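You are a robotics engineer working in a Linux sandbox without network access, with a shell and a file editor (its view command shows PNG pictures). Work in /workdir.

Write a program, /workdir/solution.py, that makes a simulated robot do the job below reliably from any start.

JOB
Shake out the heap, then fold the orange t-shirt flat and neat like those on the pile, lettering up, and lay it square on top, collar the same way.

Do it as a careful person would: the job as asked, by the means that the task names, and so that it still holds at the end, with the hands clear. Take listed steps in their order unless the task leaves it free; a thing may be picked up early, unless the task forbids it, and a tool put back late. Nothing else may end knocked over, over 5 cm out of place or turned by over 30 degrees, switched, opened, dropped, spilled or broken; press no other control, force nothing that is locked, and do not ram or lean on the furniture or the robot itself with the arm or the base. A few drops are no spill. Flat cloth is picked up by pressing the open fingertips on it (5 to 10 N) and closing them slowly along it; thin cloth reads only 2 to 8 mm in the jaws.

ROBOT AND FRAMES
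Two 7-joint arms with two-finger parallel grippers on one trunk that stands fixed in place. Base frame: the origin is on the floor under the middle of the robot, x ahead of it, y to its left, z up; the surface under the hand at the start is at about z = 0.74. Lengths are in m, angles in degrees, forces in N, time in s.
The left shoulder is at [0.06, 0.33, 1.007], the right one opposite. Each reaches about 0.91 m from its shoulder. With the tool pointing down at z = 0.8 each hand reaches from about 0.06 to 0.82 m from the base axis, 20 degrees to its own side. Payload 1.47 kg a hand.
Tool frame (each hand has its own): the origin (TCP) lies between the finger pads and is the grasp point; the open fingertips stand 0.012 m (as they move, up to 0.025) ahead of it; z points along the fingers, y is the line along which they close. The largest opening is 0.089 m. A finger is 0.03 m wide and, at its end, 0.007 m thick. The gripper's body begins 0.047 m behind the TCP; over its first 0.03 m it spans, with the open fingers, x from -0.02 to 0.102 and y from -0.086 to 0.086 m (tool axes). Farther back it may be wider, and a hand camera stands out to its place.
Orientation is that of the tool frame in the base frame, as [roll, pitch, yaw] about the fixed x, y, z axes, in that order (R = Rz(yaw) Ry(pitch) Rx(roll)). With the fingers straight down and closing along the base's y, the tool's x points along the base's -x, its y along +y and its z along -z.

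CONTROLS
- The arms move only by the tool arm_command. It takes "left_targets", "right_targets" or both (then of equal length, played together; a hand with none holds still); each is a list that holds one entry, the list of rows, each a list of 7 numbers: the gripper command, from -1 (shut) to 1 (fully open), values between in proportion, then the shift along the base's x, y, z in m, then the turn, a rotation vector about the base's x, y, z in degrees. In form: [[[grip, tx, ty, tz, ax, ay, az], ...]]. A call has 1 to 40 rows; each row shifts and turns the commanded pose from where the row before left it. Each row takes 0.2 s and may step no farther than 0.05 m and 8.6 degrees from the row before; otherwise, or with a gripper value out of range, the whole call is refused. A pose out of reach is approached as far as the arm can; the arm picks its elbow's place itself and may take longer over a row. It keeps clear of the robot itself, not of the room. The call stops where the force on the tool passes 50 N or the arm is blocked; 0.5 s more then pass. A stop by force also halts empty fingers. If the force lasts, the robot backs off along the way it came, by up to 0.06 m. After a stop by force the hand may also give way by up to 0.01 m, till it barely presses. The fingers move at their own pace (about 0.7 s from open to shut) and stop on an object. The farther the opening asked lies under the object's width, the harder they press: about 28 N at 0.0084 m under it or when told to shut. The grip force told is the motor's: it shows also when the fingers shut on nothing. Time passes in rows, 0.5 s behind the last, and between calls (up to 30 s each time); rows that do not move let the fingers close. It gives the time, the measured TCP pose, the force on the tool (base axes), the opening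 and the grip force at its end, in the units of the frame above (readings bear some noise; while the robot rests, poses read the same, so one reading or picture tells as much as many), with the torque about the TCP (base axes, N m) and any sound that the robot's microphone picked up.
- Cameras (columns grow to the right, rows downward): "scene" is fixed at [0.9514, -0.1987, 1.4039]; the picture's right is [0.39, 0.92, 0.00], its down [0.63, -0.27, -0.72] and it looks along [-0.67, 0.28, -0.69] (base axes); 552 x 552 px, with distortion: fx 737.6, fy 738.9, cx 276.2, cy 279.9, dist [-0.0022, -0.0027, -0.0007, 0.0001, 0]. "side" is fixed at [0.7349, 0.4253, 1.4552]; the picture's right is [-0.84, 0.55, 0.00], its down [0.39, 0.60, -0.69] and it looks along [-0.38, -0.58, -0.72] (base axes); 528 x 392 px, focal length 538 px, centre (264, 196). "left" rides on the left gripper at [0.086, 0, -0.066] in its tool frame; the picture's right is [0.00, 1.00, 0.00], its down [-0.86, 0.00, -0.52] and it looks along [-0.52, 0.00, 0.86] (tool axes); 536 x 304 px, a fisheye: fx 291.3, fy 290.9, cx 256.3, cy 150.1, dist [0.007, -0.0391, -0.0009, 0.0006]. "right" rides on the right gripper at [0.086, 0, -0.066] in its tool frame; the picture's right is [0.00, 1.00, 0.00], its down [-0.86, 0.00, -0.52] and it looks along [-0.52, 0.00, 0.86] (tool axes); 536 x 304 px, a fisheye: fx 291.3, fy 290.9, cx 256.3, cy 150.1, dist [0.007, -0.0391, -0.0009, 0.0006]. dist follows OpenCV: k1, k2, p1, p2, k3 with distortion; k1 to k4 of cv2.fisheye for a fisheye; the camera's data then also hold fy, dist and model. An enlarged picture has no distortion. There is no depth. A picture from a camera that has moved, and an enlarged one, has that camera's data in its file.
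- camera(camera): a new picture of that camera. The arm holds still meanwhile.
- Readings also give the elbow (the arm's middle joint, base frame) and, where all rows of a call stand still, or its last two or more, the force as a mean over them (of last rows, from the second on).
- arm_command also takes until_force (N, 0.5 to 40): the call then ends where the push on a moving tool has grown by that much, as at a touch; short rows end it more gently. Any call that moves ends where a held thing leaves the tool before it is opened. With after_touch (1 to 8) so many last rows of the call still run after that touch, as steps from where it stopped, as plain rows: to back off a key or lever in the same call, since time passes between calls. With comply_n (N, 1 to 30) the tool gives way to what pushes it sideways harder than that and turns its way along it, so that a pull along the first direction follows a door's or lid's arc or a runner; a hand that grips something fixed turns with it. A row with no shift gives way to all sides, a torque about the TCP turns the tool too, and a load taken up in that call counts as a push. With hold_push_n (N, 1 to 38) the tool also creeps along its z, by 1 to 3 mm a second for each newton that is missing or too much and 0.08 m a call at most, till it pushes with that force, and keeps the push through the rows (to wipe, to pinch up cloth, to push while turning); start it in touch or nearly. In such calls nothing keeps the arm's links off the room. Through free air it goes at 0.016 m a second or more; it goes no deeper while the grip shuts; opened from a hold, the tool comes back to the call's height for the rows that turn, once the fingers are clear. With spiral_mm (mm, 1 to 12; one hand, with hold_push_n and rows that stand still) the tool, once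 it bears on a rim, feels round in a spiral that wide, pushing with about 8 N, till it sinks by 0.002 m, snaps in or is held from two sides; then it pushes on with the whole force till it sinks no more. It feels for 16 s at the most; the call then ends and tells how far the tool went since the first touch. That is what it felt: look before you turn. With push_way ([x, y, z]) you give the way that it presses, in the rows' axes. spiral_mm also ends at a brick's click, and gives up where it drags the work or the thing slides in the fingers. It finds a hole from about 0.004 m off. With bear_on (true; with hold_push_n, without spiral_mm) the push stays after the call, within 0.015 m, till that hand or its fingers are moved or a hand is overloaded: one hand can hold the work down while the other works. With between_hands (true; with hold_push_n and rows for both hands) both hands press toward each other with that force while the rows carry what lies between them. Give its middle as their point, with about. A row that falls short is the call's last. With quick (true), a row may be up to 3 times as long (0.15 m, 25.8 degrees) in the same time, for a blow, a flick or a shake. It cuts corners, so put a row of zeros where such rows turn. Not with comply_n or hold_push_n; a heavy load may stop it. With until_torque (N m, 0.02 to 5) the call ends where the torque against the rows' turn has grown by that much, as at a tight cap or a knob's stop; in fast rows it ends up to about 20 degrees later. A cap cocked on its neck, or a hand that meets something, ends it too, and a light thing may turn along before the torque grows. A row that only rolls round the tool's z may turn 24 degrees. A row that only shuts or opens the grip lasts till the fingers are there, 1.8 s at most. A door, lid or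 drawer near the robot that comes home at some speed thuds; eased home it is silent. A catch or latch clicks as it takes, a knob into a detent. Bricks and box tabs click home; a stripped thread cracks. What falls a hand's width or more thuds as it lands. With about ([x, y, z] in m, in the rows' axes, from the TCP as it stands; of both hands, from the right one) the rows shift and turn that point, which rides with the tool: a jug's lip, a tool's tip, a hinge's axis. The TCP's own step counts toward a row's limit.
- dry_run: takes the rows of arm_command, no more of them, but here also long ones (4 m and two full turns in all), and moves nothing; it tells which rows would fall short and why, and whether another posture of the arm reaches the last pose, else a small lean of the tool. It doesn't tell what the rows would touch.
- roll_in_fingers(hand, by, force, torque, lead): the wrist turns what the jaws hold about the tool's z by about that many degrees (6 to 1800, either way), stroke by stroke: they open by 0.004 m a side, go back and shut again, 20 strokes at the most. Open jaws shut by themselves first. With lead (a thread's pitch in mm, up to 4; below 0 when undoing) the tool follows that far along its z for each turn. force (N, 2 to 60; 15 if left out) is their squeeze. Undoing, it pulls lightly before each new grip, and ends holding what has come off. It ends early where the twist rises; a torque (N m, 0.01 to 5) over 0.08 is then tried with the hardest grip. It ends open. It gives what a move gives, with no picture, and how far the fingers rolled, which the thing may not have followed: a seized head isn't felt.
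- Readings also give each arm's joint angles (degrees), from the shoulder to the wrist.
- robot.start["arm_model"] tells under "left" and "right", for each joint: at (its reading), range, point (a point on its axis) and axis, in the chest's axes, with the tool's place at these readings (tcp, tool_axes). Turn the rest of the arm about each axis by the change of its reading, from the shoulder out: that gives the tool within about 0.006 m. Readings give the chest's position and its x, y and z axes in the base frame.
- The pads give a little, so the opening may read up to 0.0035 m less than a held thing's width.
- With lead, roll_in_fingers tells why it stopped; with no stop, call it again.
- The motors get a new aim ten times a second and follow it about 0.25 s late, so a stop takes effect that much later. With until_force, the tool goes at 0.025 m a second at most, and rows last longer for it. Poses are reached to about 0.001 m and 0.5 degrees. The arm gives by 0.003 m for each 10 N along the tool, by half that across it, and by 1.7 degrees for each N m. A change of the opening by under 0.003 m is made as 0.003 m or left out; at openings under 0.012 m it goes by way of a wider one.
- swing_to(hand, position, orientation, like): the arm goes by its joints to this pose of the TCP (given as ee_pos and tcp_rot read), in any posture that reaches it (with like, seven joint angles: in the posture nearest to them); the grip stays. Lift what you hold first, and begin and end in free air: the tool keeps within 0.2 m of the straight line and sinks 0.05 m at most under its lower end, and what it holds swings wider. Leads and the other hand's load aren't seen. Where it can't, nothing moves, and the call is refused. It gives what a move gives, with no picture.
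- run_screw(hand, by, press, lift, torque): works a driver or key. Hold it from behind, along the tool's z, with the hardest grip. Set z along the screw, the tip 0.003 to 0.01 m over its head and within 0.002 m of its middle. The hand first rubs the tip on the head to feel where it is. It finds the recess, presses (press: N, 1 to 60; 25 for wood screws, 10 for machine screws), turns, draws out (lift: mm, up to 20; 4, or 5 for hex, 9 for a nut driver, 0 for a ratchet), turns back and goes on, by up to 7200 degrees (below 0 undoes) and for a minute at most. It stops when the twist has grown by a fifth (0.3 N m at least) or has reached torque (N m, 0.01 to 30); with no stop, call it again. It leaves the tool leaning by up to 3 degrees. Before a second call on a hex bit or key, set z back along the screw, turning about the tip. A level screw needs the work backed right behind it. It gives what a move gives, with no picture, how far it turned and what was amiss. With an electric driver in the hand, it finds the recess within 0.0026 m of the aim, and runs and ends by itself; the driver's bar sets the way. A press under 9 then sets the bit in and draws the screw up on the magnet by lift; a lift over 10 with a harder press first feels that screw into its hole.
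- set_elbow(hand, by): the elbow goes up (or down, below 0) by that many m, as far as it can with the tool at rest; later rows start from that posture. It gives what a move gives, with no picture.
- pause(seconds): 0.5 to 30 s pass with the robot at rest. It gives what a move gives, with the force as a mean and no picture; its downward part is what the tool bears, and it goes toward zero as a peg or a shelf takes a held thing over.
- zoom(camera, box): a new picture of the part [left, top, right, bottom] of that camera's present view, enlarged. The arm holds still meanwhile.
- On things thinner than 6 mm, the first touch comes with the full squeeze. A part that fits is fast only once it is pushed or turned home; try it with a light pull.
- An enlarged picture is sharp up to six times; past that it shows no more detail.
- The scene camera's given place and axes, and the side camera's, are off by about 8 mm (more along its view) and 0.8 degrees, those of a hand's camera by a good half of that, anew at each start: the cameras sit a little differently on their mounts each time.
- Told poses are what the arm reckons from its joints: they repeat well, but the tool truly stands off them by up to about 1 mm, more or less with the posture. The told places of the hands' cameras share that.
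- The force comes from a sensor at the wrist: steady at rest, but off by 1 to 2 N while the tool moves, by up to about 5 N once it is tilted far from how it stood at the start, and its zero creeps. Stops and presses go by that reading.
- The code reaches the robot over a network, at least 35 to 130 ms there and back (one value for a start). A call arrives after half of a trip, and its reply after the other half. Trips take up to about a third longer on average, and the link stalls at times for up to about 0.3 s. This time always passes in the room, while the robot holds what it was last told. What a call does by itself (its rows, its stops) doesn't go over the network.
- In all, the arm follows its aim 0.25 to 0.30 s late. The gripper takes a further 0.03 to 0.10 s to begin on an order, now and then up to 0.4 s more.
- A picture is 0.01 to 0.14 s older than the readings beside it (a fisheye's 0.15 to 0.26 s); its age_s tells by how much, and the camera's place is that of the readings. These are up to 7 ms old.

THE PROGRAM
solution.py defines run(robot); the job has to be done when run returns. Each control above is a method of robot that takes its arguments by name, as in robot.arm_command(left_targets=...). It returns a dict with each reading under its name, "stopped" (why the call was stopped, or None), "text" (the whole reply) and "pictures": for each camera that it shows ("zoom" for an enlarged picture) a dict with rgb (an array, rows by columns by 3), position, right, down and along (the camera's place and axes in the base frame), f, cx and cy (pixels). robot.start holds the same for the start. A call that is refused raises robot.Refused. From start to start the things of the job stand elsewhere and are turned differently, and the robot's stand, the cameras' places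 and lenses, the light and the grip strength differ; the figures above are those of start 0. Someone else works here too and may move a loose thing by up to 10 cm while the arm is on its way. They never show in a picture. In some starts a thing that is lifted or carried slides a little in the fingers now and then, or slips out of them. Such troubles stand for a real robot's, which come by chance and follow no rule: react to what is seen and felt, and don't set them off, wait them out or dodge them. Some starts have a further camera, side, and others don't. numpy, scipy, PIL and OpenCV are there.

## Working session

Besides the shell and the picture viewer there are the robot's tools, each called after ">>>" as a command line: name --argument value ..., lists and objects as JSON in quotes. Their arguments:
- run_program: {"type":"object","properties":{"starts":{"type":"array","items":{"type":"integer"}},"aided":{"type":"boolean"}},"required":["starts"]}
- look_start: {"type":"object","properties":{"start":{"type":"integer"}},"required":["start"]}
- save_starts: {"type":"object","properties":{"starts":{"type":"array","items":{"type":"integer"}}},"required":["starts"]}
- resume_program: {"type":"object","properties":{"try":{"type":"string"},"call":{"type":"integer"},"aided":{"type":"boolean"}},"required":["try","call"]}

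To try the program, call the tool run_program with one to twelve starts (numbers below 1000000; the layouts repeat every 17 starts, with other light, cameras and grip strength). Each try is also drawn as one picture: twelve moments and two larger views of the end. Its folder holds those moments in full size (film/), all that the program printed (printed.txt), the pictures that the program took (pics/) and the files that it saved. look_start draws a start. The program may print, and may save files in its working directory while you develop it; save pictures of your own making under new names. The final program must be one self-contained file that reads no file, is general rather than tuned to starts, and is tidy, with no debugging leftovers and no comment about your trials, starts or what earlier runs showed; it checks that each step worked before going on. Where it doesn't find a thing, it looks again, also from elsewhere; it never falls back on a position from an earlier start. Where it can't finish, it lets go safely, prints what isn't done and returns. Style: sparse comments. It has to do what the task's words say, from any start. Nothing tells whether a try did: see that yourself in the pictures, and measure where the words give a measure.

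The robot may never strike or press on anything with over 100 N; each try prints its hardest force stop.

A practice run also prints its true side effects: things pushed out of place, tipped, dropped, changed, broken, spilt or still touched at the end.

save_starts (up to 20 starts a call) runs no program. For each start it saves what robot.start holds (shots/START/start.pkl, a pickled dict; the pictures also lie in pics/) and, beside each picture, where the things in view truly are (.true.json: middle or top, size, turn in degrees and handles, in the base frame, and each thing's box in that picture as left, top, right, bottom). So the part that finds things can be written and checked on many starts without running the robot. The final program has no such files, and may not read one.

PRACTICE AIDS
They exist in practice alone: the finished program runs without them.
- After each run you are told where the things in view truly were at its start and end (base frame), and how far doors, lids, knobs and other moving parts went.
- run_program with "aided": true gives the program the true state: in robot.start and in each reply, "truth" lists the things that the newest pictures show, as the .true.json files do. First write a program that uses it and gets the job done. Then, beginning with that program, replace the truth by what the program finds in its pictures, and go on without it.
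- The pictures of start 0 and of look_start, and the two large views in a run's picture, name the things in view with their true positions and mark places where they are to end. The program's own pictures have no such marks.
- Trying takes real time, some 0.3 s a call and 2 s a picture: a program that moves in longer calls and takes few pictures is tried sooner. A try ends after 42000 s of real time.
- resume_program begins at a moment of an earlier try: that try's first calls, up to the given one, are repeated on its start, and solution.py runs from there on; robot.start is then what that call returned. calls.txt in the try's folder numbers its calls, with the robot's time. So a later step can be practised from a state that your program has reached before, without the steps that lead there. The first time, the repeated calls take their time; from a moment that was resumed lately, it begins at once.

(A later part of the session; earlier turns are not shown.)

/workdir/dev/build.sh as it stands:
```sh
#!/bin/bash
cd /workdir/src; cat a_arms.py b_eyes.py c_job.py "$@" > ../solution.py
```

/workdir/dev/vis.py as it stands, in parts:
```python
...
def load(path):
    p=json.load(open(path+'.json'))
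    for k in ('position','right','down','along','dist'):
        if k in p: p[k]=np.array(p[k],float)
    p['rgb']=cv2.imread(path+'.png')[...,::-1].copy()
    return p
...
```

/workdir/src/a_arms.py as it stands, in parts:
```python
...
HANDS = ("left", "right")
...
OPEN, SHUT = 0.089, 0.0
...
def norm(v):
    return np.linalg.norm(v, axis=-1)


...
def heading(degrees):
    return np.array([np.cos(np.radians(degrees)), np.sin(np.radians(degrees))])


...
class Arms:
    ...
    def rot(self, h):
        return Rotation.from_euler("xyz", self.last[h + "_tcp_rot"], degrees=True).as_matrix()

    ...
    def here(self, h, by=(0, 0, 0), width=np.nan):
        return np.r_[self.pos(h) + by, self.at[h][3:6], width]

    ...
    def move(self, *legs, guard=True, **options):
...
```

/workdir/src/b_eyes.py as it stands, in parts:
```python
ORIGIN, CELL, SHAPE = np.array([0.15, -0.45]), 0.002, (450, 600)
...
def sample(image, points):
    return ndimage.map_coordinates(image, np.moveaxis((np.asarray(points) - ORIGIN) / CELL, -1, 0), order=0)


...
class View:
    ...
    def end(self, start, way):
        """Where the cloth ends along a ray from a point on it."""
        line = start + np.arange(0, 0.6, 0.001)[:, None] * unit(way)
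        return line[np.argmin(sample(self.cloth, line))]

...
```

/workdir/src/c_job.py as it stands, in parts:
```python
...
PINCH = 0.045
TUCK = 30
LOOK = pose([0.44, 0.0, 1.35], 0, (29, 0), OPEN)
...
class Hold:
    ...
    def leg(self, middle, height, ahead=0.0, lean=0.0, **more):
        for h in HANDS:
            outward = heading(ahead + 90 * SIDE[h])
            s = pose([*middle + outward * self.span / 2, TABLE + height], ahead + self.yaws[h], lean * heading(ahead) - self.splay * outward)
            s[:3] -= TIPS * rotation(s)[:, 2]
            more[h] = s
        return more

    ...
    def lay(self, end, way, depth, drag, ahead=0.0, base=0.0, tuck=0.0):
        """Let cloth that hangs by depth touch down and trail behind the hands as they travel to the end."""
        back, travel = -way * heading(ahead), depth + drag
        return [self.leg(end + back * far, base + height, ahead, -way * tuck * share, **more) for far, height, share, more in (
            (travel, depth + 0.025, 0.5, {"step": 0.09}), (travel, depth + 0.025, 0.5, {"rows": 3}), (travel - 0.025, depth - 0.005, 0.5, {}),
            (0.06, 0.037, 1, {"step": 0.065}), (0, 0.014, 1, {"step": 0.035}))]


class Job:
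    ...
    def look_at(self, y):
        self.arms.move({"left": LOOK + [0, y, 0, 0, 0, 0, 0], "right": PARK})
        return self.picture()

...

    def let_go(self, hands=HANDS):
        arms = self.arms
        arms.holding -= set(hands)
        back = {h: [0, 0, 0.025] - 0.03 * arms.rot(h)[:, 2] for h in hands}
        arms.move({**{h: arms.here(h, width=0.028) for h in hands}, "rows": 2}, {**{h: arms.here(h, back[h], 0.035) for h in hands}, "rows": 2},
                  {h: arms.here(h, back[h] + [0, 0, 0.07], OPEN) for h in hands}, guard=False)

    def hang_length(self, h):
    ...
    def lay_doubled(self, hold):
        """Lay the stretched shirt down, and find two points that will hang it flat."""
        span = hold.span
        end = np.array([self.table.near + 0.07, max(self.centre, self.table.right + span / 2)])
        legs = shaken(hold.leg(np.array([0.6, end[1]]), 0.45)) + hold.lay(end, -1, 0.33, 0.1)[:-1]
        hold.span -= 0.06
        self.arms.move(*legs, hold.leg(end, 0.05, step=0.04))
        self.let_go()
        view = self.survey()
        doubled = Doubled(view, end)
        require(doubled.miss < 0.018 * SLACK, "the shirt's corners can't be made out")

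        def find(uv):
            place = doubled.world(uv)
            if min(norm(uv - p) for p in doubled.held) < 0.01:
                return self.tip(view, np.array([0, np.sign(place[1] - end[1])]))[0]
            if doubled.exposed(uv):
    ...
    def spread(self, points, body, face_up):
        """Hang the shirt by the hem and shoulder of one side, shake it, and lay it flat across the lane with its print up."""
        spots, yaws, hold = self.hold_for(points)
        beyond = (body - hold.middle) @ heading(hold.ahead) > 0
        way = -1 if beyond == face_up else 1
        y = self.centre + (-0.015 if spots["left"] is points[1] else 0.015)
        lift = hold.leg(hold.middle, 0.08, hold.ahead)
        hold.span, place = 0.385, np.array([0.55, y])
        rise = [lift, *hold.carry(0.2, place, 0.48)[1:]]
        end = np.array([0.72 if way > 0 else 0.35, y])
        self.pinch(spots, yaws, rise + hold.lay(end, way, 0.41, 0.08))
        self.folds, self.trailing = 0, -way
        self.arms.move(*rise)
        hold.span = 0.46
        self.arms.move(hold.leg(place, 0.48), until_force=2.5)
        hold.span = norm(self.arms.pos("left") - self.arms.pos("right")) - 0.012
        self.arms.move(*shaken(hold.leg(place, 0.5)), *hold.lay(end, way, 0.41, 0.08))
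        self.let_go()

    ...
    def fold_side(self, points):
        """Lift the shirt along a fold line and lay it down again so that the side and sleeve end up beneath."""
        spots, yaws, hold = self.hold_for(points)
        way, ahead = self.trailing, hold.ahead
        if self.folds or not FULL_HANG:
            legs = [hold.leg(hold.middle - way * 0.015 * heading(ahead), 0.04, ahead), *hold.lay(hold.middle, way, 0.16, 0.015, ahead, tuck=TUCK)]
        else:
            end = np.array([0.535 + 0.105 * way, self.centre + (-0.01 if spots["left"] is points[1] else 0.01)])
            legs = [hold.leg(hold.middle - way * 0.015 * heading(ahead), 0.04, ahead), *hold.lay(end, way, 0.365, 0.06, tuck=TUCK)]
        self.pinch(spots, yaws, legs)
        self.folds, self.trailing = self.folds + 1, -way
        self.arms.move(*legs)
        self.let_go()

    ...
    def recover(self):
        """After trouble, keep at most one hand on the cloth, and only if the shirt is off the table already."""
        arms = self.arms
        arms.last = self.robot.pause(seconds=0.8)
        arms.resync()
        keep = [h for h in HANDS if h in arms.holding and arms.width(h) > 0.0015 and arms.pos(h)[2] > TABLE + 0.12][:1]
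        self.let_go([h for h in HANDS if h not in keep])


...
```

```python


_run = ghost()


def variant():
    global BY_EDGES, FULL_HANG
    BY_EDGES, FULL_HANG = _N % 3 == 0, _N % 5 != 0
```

View /workdir/start0/pics/000_scene.png

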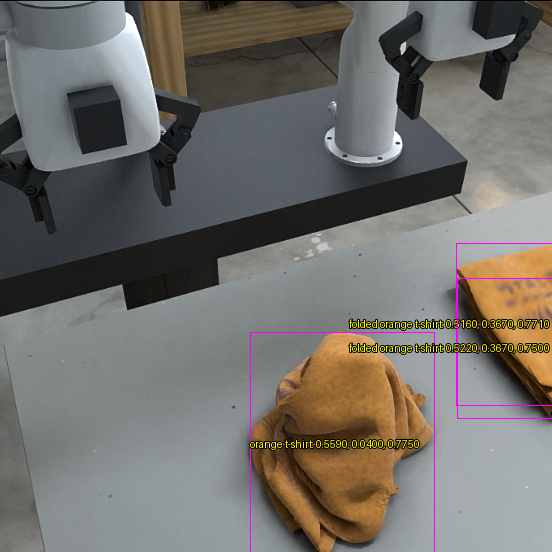

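```bash
cd /workdir; python3 - <<'E'
import re
s=open('src/b_eyes.py').read()
s=s.replace('''    return ndimage.map_coordinates(image, np.moveaxis((np.asarray(points) - ORIGIN) / CELL, -1, 0), order=0)
''','''    cells = np.rint((np.asarray(points) - ORIGIN) / CELL).astype(int)
    within = np.clip(cells, 0, np.array(SHAPE) - 1)
    return image[within[..., 0], within[..., 1]] * (cells == within).all(-1)
''')
open('src/b_eyes.py','w').write(s)
E
dev/build.sh z_dev.py y_ghost.py v_ghost.py; python3 dev/mock2.py 0 2>&1 | cut -c1-220 | head -220
```

```text
> begin
[1 t=1.2] arm_command 3 {} 
    l p=[0.45, 0.22, 1.15] w=0.0890 f=[0, 0, 0] q=[68, -18, -42, 99, -12, 94, -103] 
    r p=[0.58, -0.121, 1.033] w=0.0890 f=[0, 0, 0] q=[66, 26, -58, 84, 22, 82, -152] room 0.010
[2 t=2.7] swing_to 0 {'hand': 'right'} 
    l p=[0.45, 0.22, 1.15] w=0.0890 f=[0, 0, 0] q=[68, -18, -42, 99, -12, 94, -103] 
    r p=[0.58, -0.18, 1.1] w=0.0890 f=[0, 0, 0] q=[70, 41, -90, 75, 42, 101, -10] room 0.087
[3 t=4.7] arm_command 7 {} 
    l p=[0.44, -0.0, 1.35] w=0.0890 f=[0, 0, 0] q=[68, 7, -19, 52, -20, 99, 43] 
    r p=[0.52, -0.15, 0.87] w=0.0890 f=[0, 0, 0] q=[76, 45, -82, 123, 84, 88, 47] room 0.105
[4 t=4.7] zoom left []
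  = offset None
[5 t=5.7] arm_command 2 {} 
    l p=[0.44, -0.0, 1.35] w=0.0890 f=[0, 0, 0] q=[68, 7, -19, 52, -20, 99, 43] 
    r p=[0.66, -0.17, 0.87] w=0.0890 f=[0, 0, 0] q=[46, 57, -68, 89, 89, 94, 55] room 0.158
[6 t=5.7] zoom left []
  = offset None
[7 t=7.1] arm_command 4 {} 
    l p=[0.44, -0.0, 1.35] w=0.0890 f=[0, 0, 0] q=[68, 7, -19, 52, -20, 99, 43] 
    r p=[0.42, -0.17, 0.87] w=0.0890 f=[0, 0, 0] q=[99, 42, -101, 144, 81, 87, 42] room 0.091
[8 t=7.1] zoom left []
  = offset None
[9 t=8.9] arm_command 6 {} 
    l p=[0.44, -0.0, 1.35] w=0.0890 f=[0, 0, 0] q=[68, 7, -19, 52, -20, 99, 43] 
    r p=[0.64, -0.3, 1.12] w=0.0890 f=[0, 0, 0] q=[39, 42, -75, 55, 42, 106, -16] room 0.090
[10 t=8.9] zoom left []
  = Table {'near': 0.286, 'right': -0.264}
> find_pile
[11 t=10.3] arm_command 4 {} 
    l p=[0.44, 0.36, 1.35] w=0.0890 f=[0, 0, 0] q=[61, -33, -31, 83, -31, 97, 18] 
    r p=[0.64, -0.3, 1.12] w=0.0890 f=[0, 0, 0] q=[39, 42, -75, 55, 42, 106, -16] room 0.090
[12 t=10.3] zoom left []
  = Pile {'frame': ('Frame', [0.506, 0.363], 0.0), 'width': 0.206, 'length': 0.228, 'whole': np.False_, 'corners': [[0.384, 0.252], [0.628, 0.252], [0.628, 0.474], [0.384, 0.474]]}
[13 t=11.1] arm_command 1 {} 
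    l p=[0.44, 0.363, 1.35] w=0.0890 f=[0, 0, 0] q=[61, -33, -31, 83, -31, 97, 18] 
    r p=[0.64, -0.3, 1.12] w=0.0890 f=[0, 0, 0] q=[39, 42, -75, 55, 42, 106, -16] room 0.090
[14 t=11.1] zoom left []
  = Pile {'frame': ('Frame', [0.506, 0.363], 0.0), 'width': 0.206, 'length': 0.228, 'whole': np.False_, 'corners': [[0.384, 0.252], [0.628, 0.252], [0.628, 0.474], [0.384, 0.474]]}
[15 t=12.5] arm_command 4 {} 
    l p=[0.44, -0.0, 1.35] w=0.0890 f=[0, 0, 0] q=[68, 7, -19, 52, -20, 99, 43] 
    r p=[0.64, -0.3, 1.12] w=0.0890 f=[0, 0, 0] q=[39, 42, -75, 55, 42, 106, -16] room 0.090
[16 t=12.5] zoom left []
> pinch {'right': [0.552, -0.028]} {'right': 77.46}
[17 t=14.3] arm_command 6 {} 
    l p=[0.44, -0.0, 1.35] w=0.0890 f=[0, 0, 0] q=[68, 7, -19, 52, -20, 99, 43] 
    r p=[0.552, -0.028, 0.768] w=0.0450 f=[0, 0, 0] q=[74, 51, -53, 99, 49, 56, -75] room 0.136
[18 t=16.1] arm_command 6 {'hold_push_n': 7} 
    l p=[0.44, -0.0, 1.35] w=0.0890 f=[0, 0, 0] q=[68, 7, -19, 52, -20, 99, 43] 
    r p=[0.552, -0.028, 0.768] w=0.0040 f=[0, 0, 0] q=[74, 51, -53, 99, 49, 56, -75] room 0.136
[19 t=18.5] arm_command 9 {} 
    l p=[0.44, -0.0, 1.35] w=0.0890 f=[0, 0, 0] q=[68, 7, -19, 52, -20, 99, 43] 
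    r p=[0.9, -0.15, 1.1] w=0.0040 f=[0, 0, 0] q=[35, 62, -60, 45, 72, 36, -14] room 0.122
[20 t=20.7] arm_command 8 {} 
    l p=[0.44, -0.0, 1.35] w=0.0890 f=[0, 0, 0] q=[68, 7, -19, 52, -20, 99, 43] 
    r p=[0.64, -0.3, 1.12] w=0.0890 f=[0, 0, 0] q=[38, 41, -72, 55, 40, 106, -16] room 0.084
> untangle ('View', 0.029, 253)
> pinch {'right': [0.62, 0.03]} {'right': -33.389}
[21 t=22.9] arm_command 8 {} 
    l p=[0.55, 0.24, 1.17] w=0.0890 f=[0, 0, 0] q=[46, -3, -41, 90, 13, 82, 122] 
    r p=[0.62, 0.03, 0.768] w=0.0450 f=[0, 0, 0] q=[67, 71, -63, 69, 61, 73, 40] room 0.208
[22 t=24.7] arm_command 6 {'hold_push_n': 7} 
    l p=[0.55, 0.24, 1.17] w=0.0890 f=[0, 0, 0] q=[46, -3, -41, 90, 13, 82, 122] 
    r p=[0.62, 0.03, 0.768] w=0.0040 f=[0, 0, 0] q=[67, 71, -63, 69, 61, 73, 40] room 0.208
> take_lowest right
[23 t=28.9] arm_command 18 {} 
    l p=[0.55, 0.24, 1.17] w=0.0890 f=[0, 0, 0] q=[46, -3, -41, 90, 13, 82, 122] 
    r p=[0.64, 0.06, 1.38] w=0.0040 f=[0, 0, 0] q=[71, 39, -87, 48, 66, 65, 104] room 0.074
[24 t=31.3] arm_command 9 {} 
    l p=[0.55, 0.24, 1.17] w=0.0890 f=[0, 0, 0] q=[46, -3, -41, 90, 13, 82, 122] 
    r p=[0.5, -0.24, 0.949] w=0.0040 f=[0, 0, 0] q=[96, 46, -102, 120, 47, 78, 66] room 0.108
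[25 t=31.3] camera left []
> pinch {'left': [0.62, 0.03]} {'left': 64.983}
[26 t=33.1] arm_command 6 {} 
    l p=[0.62, 0.03, 0.768] w=0.0450 f=[0, 0, 0] q=[45, 48, -23, 83, 22, 53, 81] 
    r p=[0.5, -0.24, 0.949] w=0.0040 f=[0, 0, 0] q=[96, 46, -102, 120, 47, 78, 66] room 0.108
[27 t=34.9] arm_command 6 {'hold_push_n': 7} 
    l p=[0.62, 0.03, 0.768] w=0.0040 f=[0, 0, 0] q=[45, 48, -23, 83, 22, 53, 81] 
    r p=[0.5, -0.24, 0.949] w=0.0040 f=[0, 0, 0] q=[96, 46, -102, 120, 47, 78, 66] room 0.108
  = take_lowest 0.36
[28 t=36.1] arm_command 3 {} 
    l p=[0.62, 0.03, 0.768] w=0.0040 f=[0, 0, 0] q=[45, 48, -23, 83, 22, 53, 81] 
    r p=[0.5, -0.27, 1.009] w=0.0890 f=[0, 0, 0] q=[94, 43, -108, 114, 41, 84, 65] room 0.097
> take_lowest left
[29 t=40.3] arm_command 18 {} 
    l p=[0.66, -0.0, 1.38] w=0.0040 f=[0, 0, 0] q=[51, 20, -34, 53, 18, 54, 112] 
    r p=[0.56, -0.16, 1.17] w=0.0890 f=[0, 0, 0] q=[83, 37, -106, 83, 55, 99, 110] room 0.067
[30 t=42.7] arm_command 9 {} 
    l p=[0.4, 0.22, 1.007] w=0.0040 f=[0, 0, 0] q=[54, -27, -30, 133, -14, 72, 121] 
    r p=[0.56, -0.16, 1.17] w=0.0890 f=[0, 0, 0] q=[83, 37, -106, 83, 55, 99, 110] room 0.067
[31 t=42.7] camera right []
> pinch {'right': [0.62, 0.03]} {'right': -40.236}
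[32 t=44.5] arm_command 6 {} 
    l p=[0.4, 0.22, 1.007] w=0.0040 f=[0, 0, 0] q=[54, -27, -30, 133, -14, 72, 121] 
    r p=[0.62, 0.03, 0.768] w=0.0450 f=[0, 0, 0] q=[66, 71, -62, 69, 61, 73, 47] room 0.209
[33 t=46.3] arm_command 6 {'hold_push_n': 7} 
    l p=[0.4, 0.22, 1.007] w=0.0040 f=[0, 0, 0] q=[54, -27, -30, 133, -14, 72, 121] 
    r p=[0.62, 0.03, 0.768] w=0.0040 f=[0, 0, 0] q=[66, 71, -62, 69, 61, 73, 47] room 0.209
  = take_lowest 0.46
[34 t=47.5] arm_command 3 {} 
    l p=[0.4, 0.25, 1.067] w=0.0890 f=[0, 0, 0] q=[53, -30, -30, 124, -15, 83, 118] 
    r p=[0.62, 0.03, 0.768] w=0.0040 f=[0, 0, 0] q=[66, 71, -62, 69, 61, 73, 47] room 0.209
> take_lowest right
[35 t=51.7] arm_command 18 {} 
    l p=[0.55, 0.24, 1.17] w=0.0890 f=[0, 0, 0] q=[53, -4, -47, 90, 13, 82, 123] 
    r p=[0.64, 0.06, 1.38] w=0.0040 f=[0, 0, 0] q=[71, 38, -86, 48, 65, 64, 104] room 0.071
[36 t=53.7] arm_command 7 {} 
    l p=[0.55, 0.24, 1.17] w=0.0890 f=[0, 0, 0] q=[53, -4, -47, 90, 13, 82, 123] 
    r p=[0.5, -0.24, 1.076] w=0.0040 f=[0, 0, 0] q=[97, 38, -110, 103, 35, 92, 73] room 0.070
[37 t=53.7] camera left []
> pinch {'left': [0.62, 0.03]} {'left': 64.983}
[38 t=55.5] arm_command 6 {} 
    l p=[0.62, 0.03, 0.768] w=0.0450 f=[0, 0, 0] q=[48, 50, -27, 83, 26, 54, 79] 
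    r p=[0.5, -0.24, 1.076] w=0.0040 f=[0, 0, 0] q=[97, 38, -110, 103, 35, 92, 73] room 0.070
[39 t=57.3] arm_command 6 {'hold_push_n': 7} 
    l p=[0.62, 0.03, 0.768] w=0.0040 f=[0, 0, 0] q=[48, 50, -27, 83, 26, 54, 79] 
    r p=[0.5, -0.24, 1.076] w=0.0040 f=[0, 0, 0] q=[97, 38, -110, 103, 35, 92, 73] room 0.070
  = take_lowest 0.58
[40 t=59.1] arm_command 6 {} 
    l p=[0.6, 0.235, 1.216] w=0.0040 f=[0, 0, 0] q=[37, 23, -44, 52, 18, 104, 91] 
    r p=[0.6, -0.235, 1.216] w=0.0040 f=[0, 0, 0] q=[49, 35, -80, 50, 42, 110, 82] room 0.054
[41 t=59.9] arm_command 1 {} 
    l p=[0.6, 0.275, 1.216] w=0.0040 f=[0, 0, 0] q=[33, 23, -45, 52, 18, 105, 87] 
    r p=[0.6, -0.275, 1.216] w=0.0040 f=[0, 0, 0] q=[45, 34, -80, 50, 41, 111, 78] room 0.052
  = untangle ('Hold', 0.538)
> lay_doubled ('Hold', 0.538)
[42 t=66.5] arm_command 30 {} 
    l p=[0.356, 0.244, 0.816] w=0.0040 f=[0, 0, 0] q=[53, -18, -40, 160, -20, 36, 121] 
    r p=[0.356, -0.234, 0.816] w=0.0040 f=[0, 0, 0] q=[125, 50, -103, 155, 60, 59, 64] room 0.030
[43 t=68.1] arm_command 5 {} 
    l p=[0.356, 0.244, 0.941] w=0.0890 f=[0, 0, 0] q=[50, -36, -30, 149, -19, 64, 123] 
    r p=[0.356, -0.234, 0.941] w=0.0890 f=[0, 0, 0] q=[131, 57, -126, 146, 44, 80, 69] room 0.023
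[44 t=69.6] swing_to 0 {'hand': 'right'} 
    l p=[0.356, 0.244, 0.941] w=0.0890 f=[0, 0, 0] q=[50, -36, -30, 149, -19, 64, 123] 
    r p=[0.356, -0.234, 0.941] w=0.0890 f=[0, 0, 0] q=[125, 63, -124, 145, 48, 85, 64] room 0.000
[45 t=71.6] arm_command 7 {} 
    l p=[0.44, -0.0, 1.35] w=0.0890 f=[0, 0, 0] q=[73, 8, -25, 52, -19, 98, 42] 
    r p=[0.64, -0.3, 1.12] w=0.0890 f=[0, 0, 0] q=[36, 36, -61, 56, 32, 103, -13] room 0.059
[46 t=71.6] zoom left []
  = Doubled {'middle': [0.356, 0.005], 'miss': 0.004, 'held': [[-0.175, 0.0], [0.268, 0.345]], 'line': ('Frame', [0.047, 0.172], 127.911), 'fit': [0.0, 0, -0.011]}
> spread [[0.359, -0.229], [0.65, 0.009]] [0.474, 0.047] True
> pinch {'left': [0.65, 0.009], 'right': [0.359, -0.229]} {'left': 39.357, 'right': -140.0}
[47 t=74.2] arm_command 10 {} 
    l p=[0.65, 0.009, 0.768] w=0.0450 f=[0, 0, 0] q=[43, 56, -24, 69, 23, 59, 57] 
    r p=[0.359, -0.229, 0.768] w=0.0450 f=[0, 0, 0] q=[117, 62, -90, 153, 77, 65, 107] room -0.001
[48 t=76.0] arm_command 6 {'hold_push_n': 7} 
    l p=[0.65, 0.009, 0.768] w=0.0040 f=[0, 0, 0] q=[43, 56, -24, 69, 23, 59, 57] 
    r p=[0.359, -0.229, 0.768] w=0.0040 f=[0, 0, 0] q=[117, 62, -90, 153, 77, 65, 107] room -0.001
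[49 t=78.4] arm_command 9 {} 
    l p=[0.55, 0.172, 1.246] w=0.0040 f=[0, 0, 0] q=[46, 17, -42, 53, 14, 107, 101] 
    r p=[0.55, -0.214, 1.246] w=0.0040 f=[0, 0, 0] q=[56, 28, -78, 51, 33, 114, 86] room 0.019
[50 t=79.2] arm_command 1 {} 
    l p=[0.55, 0.189, 1.246] w=0.0040 f=[0, 0, 0] q=[44, 18, -42, 52, 14, 108, 99] 
    r p=[0.55, -0.231, 1.246] w=0.0040 f=[0, 0, 0] q=[53, 28, -77, 49, 33, 116, 84] room 0.020
[51 t=80.7] swing_to 0 {'hand': 'right'} 
    l p=[0.55, 0.189, 1.246] w=0.0040 f=[0, 0, 0] q=[44, 18, -42, 52, 14, 108, 99] 
    r p=[0.55, -0.231, 1.246] w=0.0040 f=[0, 0, 0] q=[54, 32, -86, 49, 40, 118, 82] room 0.039
[52 t=88.1] arm_command 34 {} 
    l p=[0.72, 0.183, 0.78] w=0.0040 f=[0, 0, 0] q=[32, 59, -33, 66, 31, 63, 88] 
    r p=[0.72, -0.225, 0.78] w=0.0040 f=[0, 0, 0] q=[44, 73, -67, 67, 65, 77, 72] room 0.187
[53 t=89.7] arm_command 5 {} 
    l p=[0.72, 0.183, 0.905] w=0.0890 f=[0, 0, 0] q=[31, 51, -35, 58, 27, 78, 91] 
    r p=[0.72, -0.225, 0.905] w=0.0890 f=[0, 0, 0] q=[41, 65, -72, 60, 59, 89, 75] room 0.162
[54 t=91.5] arm_command 6 {} 
    l p=[0.44, -0.0, 1.35] w=0.0890 f=[0, 0, 0] q=[74, 8, -27, 52, -18, 98, 42] 
    r p=[0.64, -0.3, 1.12] w=0.0890 f=[0, 0, 0] q=[38, 40, -71, 55, 39, 105, -15] room 0.082
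[55 t=91.5] zoom left []
> fold_line ('View', 0.176, 685)
  = place [('Frame', [0.579, -0.25], 93.0), 0.975]
  = lettering [0.002, 0.369]
  = edge [[0.014, -0.174], 0.001]
  = share 0.956
  = fold_line [[0.474, -0.229], [0.454, 0.181]]
> fold_side [[0.474, -0.229], [0.454, 0.181]]
> pinch {'left': [0.454, 0.181], 'right': [0.474, -0.229]} {'left': 92.873, 'right': -87.127}
[56 t=93.7] arm_command 8 {} 
    l p=[0.454, 0.181, 0.768] w=0.0450 f=[0, 0, 0] q=[58, 16, -35, 139, 19, 30, 100] 
    r p=[0.474, -0.229, 0.768] w=0.0450 f=[0, 0, 0] q=[91, 61, -81, 132, 73, 65, 53] room 0.097
[57 t=95.5] arm_command 6 {'hold_push_n': 7} 
    l p=[0.454, 0.181, 0.768] w=0.0040 f=[0, 0, 0] q=[58, 16, -35, 139, 19, 30, 100] 
    r p=[0.474, -0.229, 0.768] w=0.0040 f=[0, 0, 0] q=[91, 61, -81, 132, 73, 65, 53] room 0.097
[58 t=98.7] arm_command 13 {} 
    l p=[0.441, 0.181, 0.776] w=0.0040 f=[0, 0, 0] q=[93, 22, -64, 161, -7, -16, 135] 
    r p=[0.461, -0.23, 0.776] w=0.0040 f=[0, 0, 0] q=[112, 61, -78, 151, 114, 39, 33] room 0.011
[59 t=100.7] arm_command 7 {} 
    l p=[0.426, 0.18, 0.898] w=0.0890 f=[0, 0, 0] q=[168, 28, -137, 162, 8, 14, 117] 
    r p=[0.446, -0.23, 0.898] w=0.0890 f=[0, 0, 0] q=[131, 59, -108, 156, 81, 44, 51] room 0.006
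[60 t=102.7] arm_command 7 {} 
    l p=[0.439, 0.002, 1.348] w=0.0890 f=[0, 0, 0] q=[175, -19, -93, 53, -52, 108, 55] 
    r p=[0.64, -0.3, 1.12] w=0.0890 f=[0, 0, 0] q=[37, 38, -65, 56, 35, 103, -14] room 0.067
    ! left row 6 at limit [175. -19. -93.  53. -52. 108.  55.]
    ! left row 6 fast joint [  0. -17.  29. -12. -27.  13.   2.]
    ! left row 6 short 0.004 at [0.44 0.   1.35]
[61 t=102.7] zoom left []
> fold_line ('View', 0.137, 685)
  = place [('Frame', [0.646, -0.243], 91.0), 0.851]
  = place [('Frame', [0.576, -0.247], 92.0), 0.982]
  = lettering [-0.002, 0.366]
  = edge [[-0.026, 0.179], 0.001]
  = share 0.954
  = edge [[-0.016, -0.103], 0.001]
  = fold_line [[0.68, -0.217], [0.659, 0.193]]
> fold_side [[0.68, -0.217], [0.659, 0.193]]
> pinch {'left': [0.659, 0.193], 'right': [0.68, -0.217]} {'left': 92.911, 'right': -87.089}
[62 t=104.9] arm_command 8 {} 
    l p=[0.659, 0.194, 0.768] w=0.0450 f=[0, 0, 0] q=[153, -59, -124, 87, -53, 63, 134] 
    r p=[0.68, -0.217, 0.768] w=0.0450 f=[0, 0, 0] q=[51, 67, -64, 82, 62, 70, 67] room 0.202
[63 t=106.7] arm_command 6 {'hold_push_n': 7} 
    l p=[0.659, 0.194, 0.768] w=0.0040 f=[0, 0, 0] q=[153, -59, -124, 87, -53, 63, 134] 
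    r p=[0.68, -0.217, 0.768] w=0.0040 f=[0, 0, 0] q=[51, 67, -64, 82, 62, 70, 67] room 0.202
[64 t=110.1] arm_command 14 {} 
    l p=[0.672, 0.194, 0.777] w=0.0040 f=[0, 0, 0] q=[168, -72, -126, 50, -41, 91, 119] 
    r p=[0.693, -0.216, 0.776] w=0.0040 f=[0, 0, 0] q=[31, 74, -58, 48, 55, 93, 78] room 0.122
[65 t=111.7] arm_command 5 {} 
    l p=[0.682, 0.196, 0.9] w=0.0890 f=[0, 0, 0] q=[165, -62, -122, 51, -38, 95, 120] 
    r p=[0.701, -0.217, 0.901] w=0.0890 f=[0, 0, 0] q=[33, 63, -62, 50, 53, 97, 78] room 0.118
[66 t=113.5] arm_command 6 {} 
    l p=[0.439, 0.002, 1.347] w=0.0890 f=[0, 0, 0] q=[173, -18, -93, 54, -51, 107, 55] 
    r p=[0.64, -0.3, 1.12] w=0.0890 f=[0, 0, 0] q=[36, 37, -63, 56, 33, 103, -13] room 0.063
    ! left row 5 short 0.005 at [ 0.44 -0.    1.35]
[67 t=113.5] zoom left []
```

```bash
cd /workdir; python3 dev/mock2.py 0 2>&1 | cut -c1-220 | tail -n +221; python3 - <<'E'
import pickle
s=pickle.load(open('/workdir/shots/0/start.pkl','rb'))
print(s['arm_model']['left']['range'])
E
python3 - <<'E'
import json
for n in range(17):
    t=json.load(open(f'/workdir/shots/{n}/pics/000_left.true.json'))['things']
    print(n,[(u['name'][:8],{k:v for k,v in u.items() if k in('middle','top','turn','position','yaw')}) for u in t if 'folded' in u['name']][:1])
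E
```

```text
> middle_line ('View', 0.098, 685)
  = place [('Frame', [0.579, -0.244], 93.0), 0.979]
  = lettering [0.002, 0.363]
  = edge [[0.001, 0.106], 0.001]
  = edge [[0.002, -0.105], 0.001]
  = middle_line [('Frame', [0.568, -0.016], 92.913), 0.211]
> stack ('Frame', [0.568, -0.016], 92.913) 0.211
> find_pile
[68 t=115.1] arm_command 5 {} 
    l p=[0.44, 0.363, 1.35] w=0.0890 f=[0, 0, 0] q=[105, -51, -29, 79, -65, 121, 36] 
    r p=[0.64, -0.3, 1.12] w=0.0890 f=[0, 0, 0] q=[36, 37, -63, 56, 33, 103, -13] room 0.063
[69 t=115.1] zoom left []
  = Pile {'frame': ('Frame', [0.506, 0.363], 0.0), 'width': 0.206, 'length': 0.228, 'whole': np.False_, 'corners': [[0.384, 0.252], [0.628, 0.252], [0.628, 0.474], [0.384, 0.474]]}
[70 t=115.9] arm_command 1 {} 
    l p=[0.44, 0.363, 1.35] w=0.0890 f=[0, 0, 0] q=[105, -51, -29, 79, -65, 121, 36] 
    r p=[0.64, -0.3, 1.12] w=0.0890 f=[0, 0, 0] q=[36, 37, -63, 56, 33, 103, -13] room 0.063
[71 t=115.9] zoom left []
  = Pile {'frame': ('Frame', [0.506, 0.363], 0.0), 'width': 0.206, 'length': 0.228, 'whole': np.False_, 'corners': [[0.384, 0.252], [0.628, 0.252], [0.628, 0.474], [0.384, 0.474]]}
> pinch {'left': [0.47, -0.021], 'right': [0.665, -0.011]} {'left': 92.913, 'right': 92.913}
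[72 t=118.1] arm_command 8 {} 
    l p=[0.47, -0.021, 0.768] w=0.0450 f=[0, 0, 0] q=[166, -55, -116, 108, -59, 59, 170] 
    r p=[0.665, -0.011, 0.768] w=0.0450 f=[0, 0, 0] q=[47, 63, -35, 62, 35, 65, -80] room 0.175
[73 t=119.9] arm_command 6 {'hold_push_n': 7} 
    l p=[0.47, -0.021, 0.768] w=0.0040 f=[0, 0, 0] q=[166, -55, -116, 108, -59, 59, 170] 
    r p=[0.665, -0.011, 0.768] w=0.0040 f=[0, 0, 0] q=[47, 63, -35, 62, 35, 65, -80] room 0.175
[74 t=125.3] arm_command 24 {} 
    l p=[0.396, 0.461, 0.82] w=0.0040 f=[0, 0, 0] q=[69, -89, -79, 143, -81, 96, 33] 
    r p=[0.396, 0.265, 0.82] w=0.0040 f=[0, 0, 0] q=[84, 62, -46, 61, 42, 73, 43] room 0.113
[75 t=126.9] arm_command 5 {} 
    l p=[0.396, 0.461, 0.945] w=0.0890 f=[0, 0, 0] q=[74, -83, -61, 134, -64, 105, 33] 
    r p=[0.396, 0.265, 0.945] w=0.0890 f=[0, 0, 0] q=[82, 55, -49, 52, 39, 85, 46] room 0.127
[76 t=128.9] arm_command 7 {} 
    l p=[0.44, 0.363, 1.35] w=0.0890 f=[0, 0, 0] q=[90, -45, -33, 80, -52, 111, 31] 
    r p=[0.64, -0.3, 1.12] w=0.0890 f=[0, 0, 0] q=[35, 36, -60, 56, 32, 102, -12] room 0.057
[77 t=128.9] zoom left []
  = stack True
cpu 8.031914710998535
[[-175.0, 175.0], [-116.0, 118.0], [-175.0, 175.0], [-3.0, 181.0], [-175.0, 175.0], [-95.0, 178.0], [-175.0, 175.0]]
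0 [('folded o', {'yaw': -92.0})]
1 [('folded o', {'yaw': -84.0})]
2 []
3 [('folded o', {'yaw': -85.0})]
4 [('folded o', {'yaw': -68.0})]
5 [('folded o', {'yaw': -71.0})]
6 [('folded o', {'yaw': -116.0})]
7 [('folded o', {'yaw': -89.0})]
8 [('folded o', {'yaw': -93.0})]
9 [('folded o', {'yaw': -105.0})]
10 [('folded o', {'yaw': -96.0})]
11 [('folded o', {'yaw': -78.0})]
12 [('folded o', {'yaw': -95.0})]
13 [('folded o', {'yaw': -88.0})]
14 [('folded o', {'yaw': -94.0})]
15 [('folded o', {'yaw': -82.0})]
16 [('folded o', {'yaw': -98.0})]
```

```bash
cd /workdir; python3 - <<'E'
s=open('src/c_job.py').read()
s=s.replace('''        back, travel = -way * heading(ahead), depth + drag
''','''        back, travel = -way * heading(ahead), depth + drag
        tuck = min(tuck, max(0, 230 * (end[0] - 0.41)))
''')
s=s.replace("TUCK = 30","TUCK = 22")
s=s.replace('''hold.lay(end, -1, 0.33, 0.1)[:-1]
        hold.span -= 0.06
        self.arms.move(*legs, hold.leg(end, 0.05, step=0.04))''','''hold.lay(end, -1, 0.33, 0.1, tuck=-14)[:-1]
        hold.span -= 0.06
        self.arms.move(*legs, hold.leg(end, 0.05, lean=-14, step=0.04))''')
s=s.replace('''    def let_go(self, hands=HANDS):
        arms = self.arms
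        arms.holding -= set(hands)
        back = {h: [0, 0, 0.025] - 0.03 * arms.rot(h)[:, 2] for h in hands}
        arms.move({**{h: arms.here(h, width=0.028) for h in hands}, "rows": 2}, {**{h: arms.here(h, back[h], 0.035) for h in hands}, "rows": 2},
                  {h: arms.here(h, back[h] + [0, 0, 0.07], OPEN) for h in hands}, guard=False)
''','''    def let_go(self, onward=np.zeros(2), hands=HANDS):
        """Open and leave onward, so that the pinched ridge falls flat in that direction."""
        arms = self.arms
        arms.holding -= set(hands)
        arms.move(*[{**{h: arms.here(h, [*far * onward, up], width) for h in hands}, "rows": 2}
                    for far, up, width in ((0, 0, 0.028), (0.035, 0.022, 0.032), (0.04, 0.11, 0.05))], guard=False)
''')
s=s.replace('''hold.leg(end, 0.05, lean=-14, step=0.04))
        self.let_go()''','''hold.leg(end, 0.05, lean=-14, step=0.04))
        self.let_go()''')
s=s.replace('''*hold.lay(end, way, 0.41, 0.08))
        self.let_go()''','''*hold.lay(end, way, 0.41, 0.08, tuck=way * 14))
        self.let_go(way * heading(0))''')
s=s.replace("rise + hold.lay(end, way, 0.41, 0.08))","rise + hold.lay(end, way, 0.41, 0.08, tuck=way * 14))")
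s=s.replace('''            end = np.array([0.535 + 0.105 * way, self''','''            ahead, end = 0, np.array([0.56 + 0.105 * way, self''')
s=s.replace('''legs = [hold.leg(hold.middle - way * 0.015 * heading(ahead), 0.04, ahead), *hold.lay(end, way, 0.365, 0.06, tuck=TUCK)]''','''legs = [hold.leg(hold.middle - way * 0.015 * heading(hold.ahead), 0.04, hold.ahead), *hold.lay(end, way, 0.365, 0.06, tuck=TUCK)]''')
s=s.replace('''        self.folds, self.trailing = self.folds + 1, -way
        self.arms.move(*legs)
        self.let_go()''','''        self.folds, self.trailing = self.folds + 1, -way
        self.arms.move(*legs)
        self.let_go(way * heading(ahead))''')
s=s.replace('''        self.let_go()
        self.look_at(pile.origin[1])''','''        self.let_go(-pile.axes[1])
        self.look_at(pile.origin[1])''')
s=s.replace("self.let_go([h for h in HANDS if h not in keep])","self.let_go(hands=[h for h in HANDS if h not in keep])")
open('src/c_job.py','w').write(s)
s=open('src/y_ghost.py').read()
s=s.replace("0.535","0.56")
open('src/y_ghost.py','w').write(s)
E
dev/build.sh z_dev.py y_ghost.py v_ghost.py; for n in $(seq 0 16); do (python3 dev/mock2.py $n > /tmp/m$n.txt 2>&1) & if (( n % 2 )); then wait; fi; done; wait; for n in $(seq 0 16); do echo "== $n $(grep -c swing_to /tmp/m$n.txt) swings $(grep '^\[' /tmp/m$n.txt | tail -1)"; grep -B3 -E '^    !|TROUBLE|Error' /tmp/m$n.txt | grep -E '^\[|^    !|TROUBLE|Error' | cut -c1-150; done
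```

```text
== 0 3 swings [77 t=128.5] zoom left []
[48 t=75.5] arm_command 9 {} 
    ! right row 8 at limit [115. 118. -94. 153. 100. 117. 105.]
[49 t=77.3] arm_command 6 {'hold_push_n': 7} 
    ! right row 5 at limit [115. 118. -94. 153. 100. 117. 105.]
== 1 4 swings [78 t=133.2] zoom left []
[58 t=101.0] arm_command 6 {} 
    ! ELBOW row 5 [-0.06 -0.09  1.19] [-0.03 -0.06  1.08] [ 119.   80. -110.  145.   73.   84.   61.]
[73 t=121.8] arm_command 11 {} 
    ! left row 10 at limit [ 175.  -81. -113.   49.  -45.   78.   39.]
[74 t=123.6] arm_command 6 {'hold_push_n': 7} 
    ! left row 5 at limit [ 175.  -81. -113.   49.  -45.   78.   39.]
[75 t=129.4] arm_command 26 {} 
    ! left row 3 at limit [ 175.  -58. -100.   49.  -56.   92.   49.]
== 2 3 swings [71 t=120.3] zoom left []
[40 t=61.9] arm_command 10 {} 
    ! ELBOW row 8 [-0.02 -0.13  1.24] [-0.03 -0.08  1.14] [120.  65. -99. 153.  70.  72. 109.]
[42 t=66.1] arm_command 9 {} 
    ! ELBOW row 0 [-0.04 -0.14  1.25] [-0.04 -0.08  1.14] [ 122.   66. -107.  152.   64.   76.  110.]
== 3 3 swings [71 t=119.5] zoom left []
== 4 4 swings [78 t=132.0] zoom left []
[48 t=75.1] arm_command 9 {} 
    ! right row 8 at limit [115. 118. -94. 153. 100. 117. 105.]
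[49 t=76.9] arm_command 6 {'hold_push_n': 7} 
    ! right row 5 at limit [115. 118. -94. 153. 100. 117. 105.]
== 5 3 swings [77 t=129.1] zoom left []
[58 t=99.0] arm_command 6 {} 
    ! ELBOW row 5 [-0.03 -0.08  1.19] [-0.01 -0.05  1.07] [ 114.   80. -107.  146.   81.   77.   52.]
== 6 2 swings [66 t=117.0] zoom left []
[38 t=61.5] arm_command 10 {} 
    ! ELBOW row 9 [-0.03 -0.12  1.24] [-0.05 -0.08  1.13] [124.  67. -95. 167.  80.  69.  98.]
[39 t=63.3] arm_command 6 {'hold_push_n': 7} 
    ! ELBOW row 5 [-0.03 -0.12  1.24] [-0.05 -0.08  1.13] [124.  67. -95. 167.  80.  69.  98.]
[40 t=66.1] arm_command 11 {} 
    ! ELBOW row 2 [-0.08 -0.15  1.23] [-0.04 -0.08  1.14] [ 122.   69. -125.  154.   50.   85.   97.]
== 7 4 swings [72 t=120.8] zoom left []
== 8 5 swings [79 t=134.1] zoom left []
[48 t=75.9] arm_command 10 {} 
    ! right row 9 at limit [122. 117. -89. 166.  98. 116.  98.]
    ! ELBOW row 9 [-0.06 -0.04  0.98] [-0.04 -0.08  0.87] [122. 117. -89. 166.  98. 116.  98.]
[49 t=77.7] arm_command 6 {'hold_push_n': 7} 
    ! right row 5 at limit [122. 117. -89. 166.  98. 116.  98.]
    ! ELBOW row 5 [-0.06 -0.04  0.98] [-0.04 -0.08  0.87] [122. 117. -89. 166.  98. 116.  98.]
[50 t=80.3] arm_command 10 {} 
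    ! right row 0 at limit [ 116.  118. -101.  165.   87.  120.   93.]
[78 t=134.1] arm_command 7 {} 
    ! ELBOW row 6 [ 0.29 -0.48  1.17] [ 0.25 -0.38  1.23] [ 152.  -35. -123.   56.  -29.  102.   17.]
== 9 3 swings [77 t=130.5] zoom left []
== 10 3 swings [71 t=118.1] zoom left []
[40 t=61.9] arm_command 10 {} 
    ! ELBOW row 8 [-0.02 -0.13  1.24] [-0.03 -0.08  1.14] [120.  65. -99. 153.  70.  72. 109.]
[42 t=66.1] arm_command 9 {} 
    ! ELBOW row 0 [-0.04 -0.14  1.25] [-0.04 -0.08  1.14] [ 122.   66. -107.  152.   64.   76.  110.]
== 11 4 swings [72 t=121.2] zoom left []
== 12 3 swings [73 t=128.7] zoom left []
[46 t=74.7] arm_command 9 {} 
    ! right row 8 at limit [115. 118. -94. 153. 100. 117. 105.]
[47 t=76.5] arm_command 6 {'hold_push_n': 7} 
    ! right row 5 at limit [115. 118. -94. 153. 100. 117. 105.]
== 13 4 swings [74 t=130.6] zoom left []
== 14 4 swings [68 t=119.6] zoom left []
[38 t=61.3] arm_command 10 {} 
    ! ELBOW row 9 [-0.03 -0.12  1.24] [-0.05 -0.08  1.13] [124.  67. -95. 167.  80.  69.  98.]
[39 t=63.1] arm_command 6 {'hold_push_n': 7} 
    ! ELBOW row 5 [-0.03 -0.12  1.24] [-0.05 -0.08  1.13] [124.  67. -95. 167.  80.  69.  98.]
[40 t=65.9] arm_command 11 {} 
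    ! ELBOW row 2 [-0.08 -0.15  1.23] [-0.04 -0.08  1.14] [ 122.   69. -125.  154.   50.   85.   97.]
== 15 3 swings [71 t=119.3] zoom left []
[60 t=103.3] arm_command 8 {} 
    ! left row 7 short 0.004 at [ 0.44 -0.    1.35]
    ! left row 7 at limit [175. -19. -93.  53. -52. 108.  55.]
[68 t=115.5] arm_command 24 {} 
    ! left row 3 short 0.003 at [0.6  0.02 1.05]
    ! left row 3 at limit [175. -58. -92.  56. -61. 106. -33.]
== 16 5 swings [79 t=133.7] zoom left []
[48 t=75.7] arm_command 9 {} 
    ! right row 8 at limit [115. 118. -94. 153. 100. 117. 105.]
[49 t=77.5] arm_command 6 {'hold_push_n': 7} 
    ! right row 5 at limit [115. 118. -94. 153. 100. 117. 105.]
```

```bash
cd /workdir; python3 - <<'E'
import pickle,sys,numpy as np
sys.path.insert(0,'dev')
from kin import *
C=pickle.load(open('dev/calls4.pkl','rb'))
print(type(C), list(C)[:3] if isinstance(C,dict) else len(C))
best=[]
for n,calls in (C.items() if isinstance(C,dict) else enumerate(C)):
    for c in calls:
        r=c[2]
        if 'right_elbow' in r:
            for h in ('left','right'):
                e=np.array(r[h+'_elbow']); best.append((round(float(np.linalg.norm(e[:2]-[-0.09,0])),3),n,h,e.tolist(),r[h+'_joint angles'],r.get('stopped')))
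best.sort(key=lambda b:b[0])
for b in best[:12]: print(b)
E
cat dev/kin.py
```

```text
<class 'list'> 351
import pickle, numpy as np
from scipy.spatial.transform import Rotation as Rot
from scipy.optimize import least_squares
S=pickle.load(open('/workdir/shots/0/start.pkl','rb'))
CH=np.array([0,0,1.007])
def rod(a,t):
    K=np.array([[0,-a[2],a[1]],[a[2],0,-a[0]],[-a[1],a[0],0]])
    return np.eye(3)+np.sin(t)*K+(1-np.cos(t))*K@K
class Kin:
    def __init__(s,h):
        m=S['arm_model'][h]; s.at=np.radians(m['at']); s.rng=np.radians(m['range']); s.pt=np.array(m['point'])+CH
        s.ax=np.array(m['axis']); s.ax/=np.linalg.norm(s.ax,axis=1)[:,None]; s.tcp=np.array(m['tcp'])+CH; s.R=np.array(m['tool_axes']).T
    def fk(s,q):
        R=np.eye(3); t=np.zeros(3); P=[];A=[]
        for i in range(7):
            P.append(R@s.pt[i]+t); A.append(R@s.ax[i])
            r=rod(s.ax[i],q[i]-s.at[i]); t=t+R@(s.pt[i]-r@s.pt[i]); R=R@r
        return R@s.tcp+t,R@s.R,np.array(P),np.array(A)
    def ik(s,p,R,q0,it=60,wq=None):
        q=np.array(q0,float)
        for _ in range(it):
            x,Rx,P,A=s.fk(q)
            e=np.r_[p-x,0.3*Rot.from_matrix(R@Rx.T).as_rotvec()]
            if np.linalg.norm(e)<1e-4: break
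            J=np.vstack([np.cross(A,x-P).T,0.3*A.T])
            free=np.ones(7,bool)
            for _ in range(3):
                Jf=J*free
                d=Jf.T@np.linalg.solve(Jf@Jf.T+1e-4*np.eye(6),e)
                hit=((q+d<s.rng[:,0])|(q+d>s.rng[:,1]))&free
                if not hit.any(): break
                free&=~hit
            d*=min(1,0.25/max(abs(d).max(),1e-9))
            q=np.clip(q+d,s.rng[:,0],s.rng[:,1])
        return q,np.linalg.norm(e)
K={h:Kin(h) for h in ('left','right')}Traceback (most recent call last):
  File "<stdin>", line 9, in <module>
TypeError: 'int' object is not subscriptable
```

```bash
cd /workdir; python3 - <<'E'
import pickle,sys,numpy as np
C=pickle.load(open('dev/calls4.pkl','rb'))
print(str(C[5])[:1500])
E
cat dev/fitik.py
```

```text
(0, 'arm', {'left_targets': [[[1.0, 0.0, 0.0, 0.0020000000000000018, 0.019662749442786856, 0.7165411146633015, 0.13848470535105636], [1.0, 0.0, 0.0, 0.0, -2.312753658901535e-15, 4.6141798850168185e-16, 1.7890620083232284e-15], [1.0, 9.999999999998899e-05, 6.0000000000004494e-05, -0.0005399999999999849, 7.899673094496908e-16, 4.6141798850168185e-16, 2.0197710025740692e-15], [1.0, 9.999999999998899e-05, 6.0000000000004494e-05, -0.0005399999999999849, 7.899673094496908e-16, -3.3372068186419734e-16, -9.61999011297978e-16], [1.0, 0.00010000000000010001, 5.999999999997674e-05, -0.000540000000000207, 7.899673094496908e-16, -3.3372068186419734e-16, -9.61999011297978e-16], [1.0, 9.999999999998899e-05, 6.0000000000004494e-05, -0.0005399999999999849, 7.899673094496908e-16, 4.6141798850168185e-16, -9.61999011297978e-16], [1.0, 9.999999999998899e-05, 6.0000000000004494e-05, -0.0005399999999999849, 7.899673094496908e-16, 4.6141798850168185e-16, -9.61999011297978e-16], [1.0, 0.0, 0.0, 0.0, 7.899673094496908e-16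, 4.6141798850168185e-16, -9.61999011297978e-16], [1.0, 0.0, 0.0, 0.0, 7.899673094496908e-16, 4.6141798850168185e-16, -9.61999011297978e-16], [1.0, 0.0, 0.0, 0.0, 7.899673094496908e-16, 4.6141798850168185e-16, -9.61999011297978e-16], [1.0, 0.0, 0.0, 0.0, 7.899673094496908e-16, 4.6141798850168185e-16, -9.61999011297978e-16], [1.0, 0.0, 0.0, 0.0, 7.899673094496908e-16, 4.6141798850168185e-16, -9.61999011297978e-16], [1.0, 0.0, 0.0, 0.0, 7.899673094496908e-16, 4.6141798850168185e-16, -9.
import pickle,sys,numpy as np
sys.path.insert(0,'/workdir/dev')
from kin import *
D=pickle.load(open('/workdir/dev/calls4.pkl','rb'))
def jac(k,q):
    x,R,P,A=k.fk(q); return x,R,np.vstack([np.cross(A,x-P).T,0.3*A.T]),P,A
def swivel(k,q):
    x,R,P,A=k.fk(q); u=P[4]-P[0]; u/=np.linalg.norm(u); e=P[3]-P[0]; e-=u*(e@u); up=np.array([0,0,1.])-u*u[2]; up/=np.linalg.norm(up); l=np.cross(up,u)
    return np.degrees(np.arctan2(e@l,e@up))
def sim(h,q,rows,W=np.ones(7),sub=4,null=None):
    k=K[h]; p,R,_,_=k.fk(q)
    for r in rows:
        for j in range(sub):
            p=p+r[1:4]/sub; R=Rot.from_rotvec(r[4:]/sub,degrees=True).as_matrix()@R
            for it in range(3):
                x,Rx,J,P,A=jac(k,q); e=np.r_[p-x,0.3*Rot.from_matrix(R@Rx.T).as_rotvec()]
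                Jw=J*W; d=W*(Jw.T@np.linalg.solve(Jw@Jw.T+1e-5*np.eye(6),e))
                if null is not None and it==0:
                    n=np.linalg.svd(J)[2][-1]; d=d+n*(n@null(q))/sub
                q=np.clip(q+d*min(1,0.2/max(abs(d).max(),1e-9)),*k.rng.T)
    return q
S=[]
for n,kind,a,r0,r1 in D:
    if kind!='arm' or r1['stopped'] or 'hold_push_n' in a: continue
    for h in K:
        if h+'_targets' in a: S.append((n,h,np.radians(r0[h+'_joint angles']),np.array(a[h+'_targets'][0]),np.radians(r1[h+'_joint angles']),r1['clock']-r0['clock']))
if __name__=='__main__':
  for n,h,q0,rows,q1,dt in S:
    if h=='right' and n in (9,16):
        q=sim(h,q0,rows); k=K[h]
        print(n,len(rows),'%.1f'%dt,np.degrees(q0).round().astype(int),np.degrees(q1).round().astype(int),'sw %.0f -> real %.0f pred %.0f'%(swivel(k,q0),swivel(k,q1),swivel(k,q)))
```

```bash
cd /workdir; python3 - <<'E'
import pickle,sys,numpy as np
C=pickle.load(open('dev/calls4.pkl','rb'))
best=[]
for n,kind,a,r0,r in C:
    for h in ('left','right'):
        if h+'_elbow' in r:
            e=np.array(r[h+'_elbow']); best.append((round(float(np.linalg.norm(e[:2]-[-0.09,0])),3),n,h,e.tolist(),r[h+'_joint angles'],r[h+'_ee_pos'],str(r.get('stopped'))[:60]))
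best.sort(key=lambda b:b[0])
for b in best[:8]: print(b)
E
```

```text
(no output)
```

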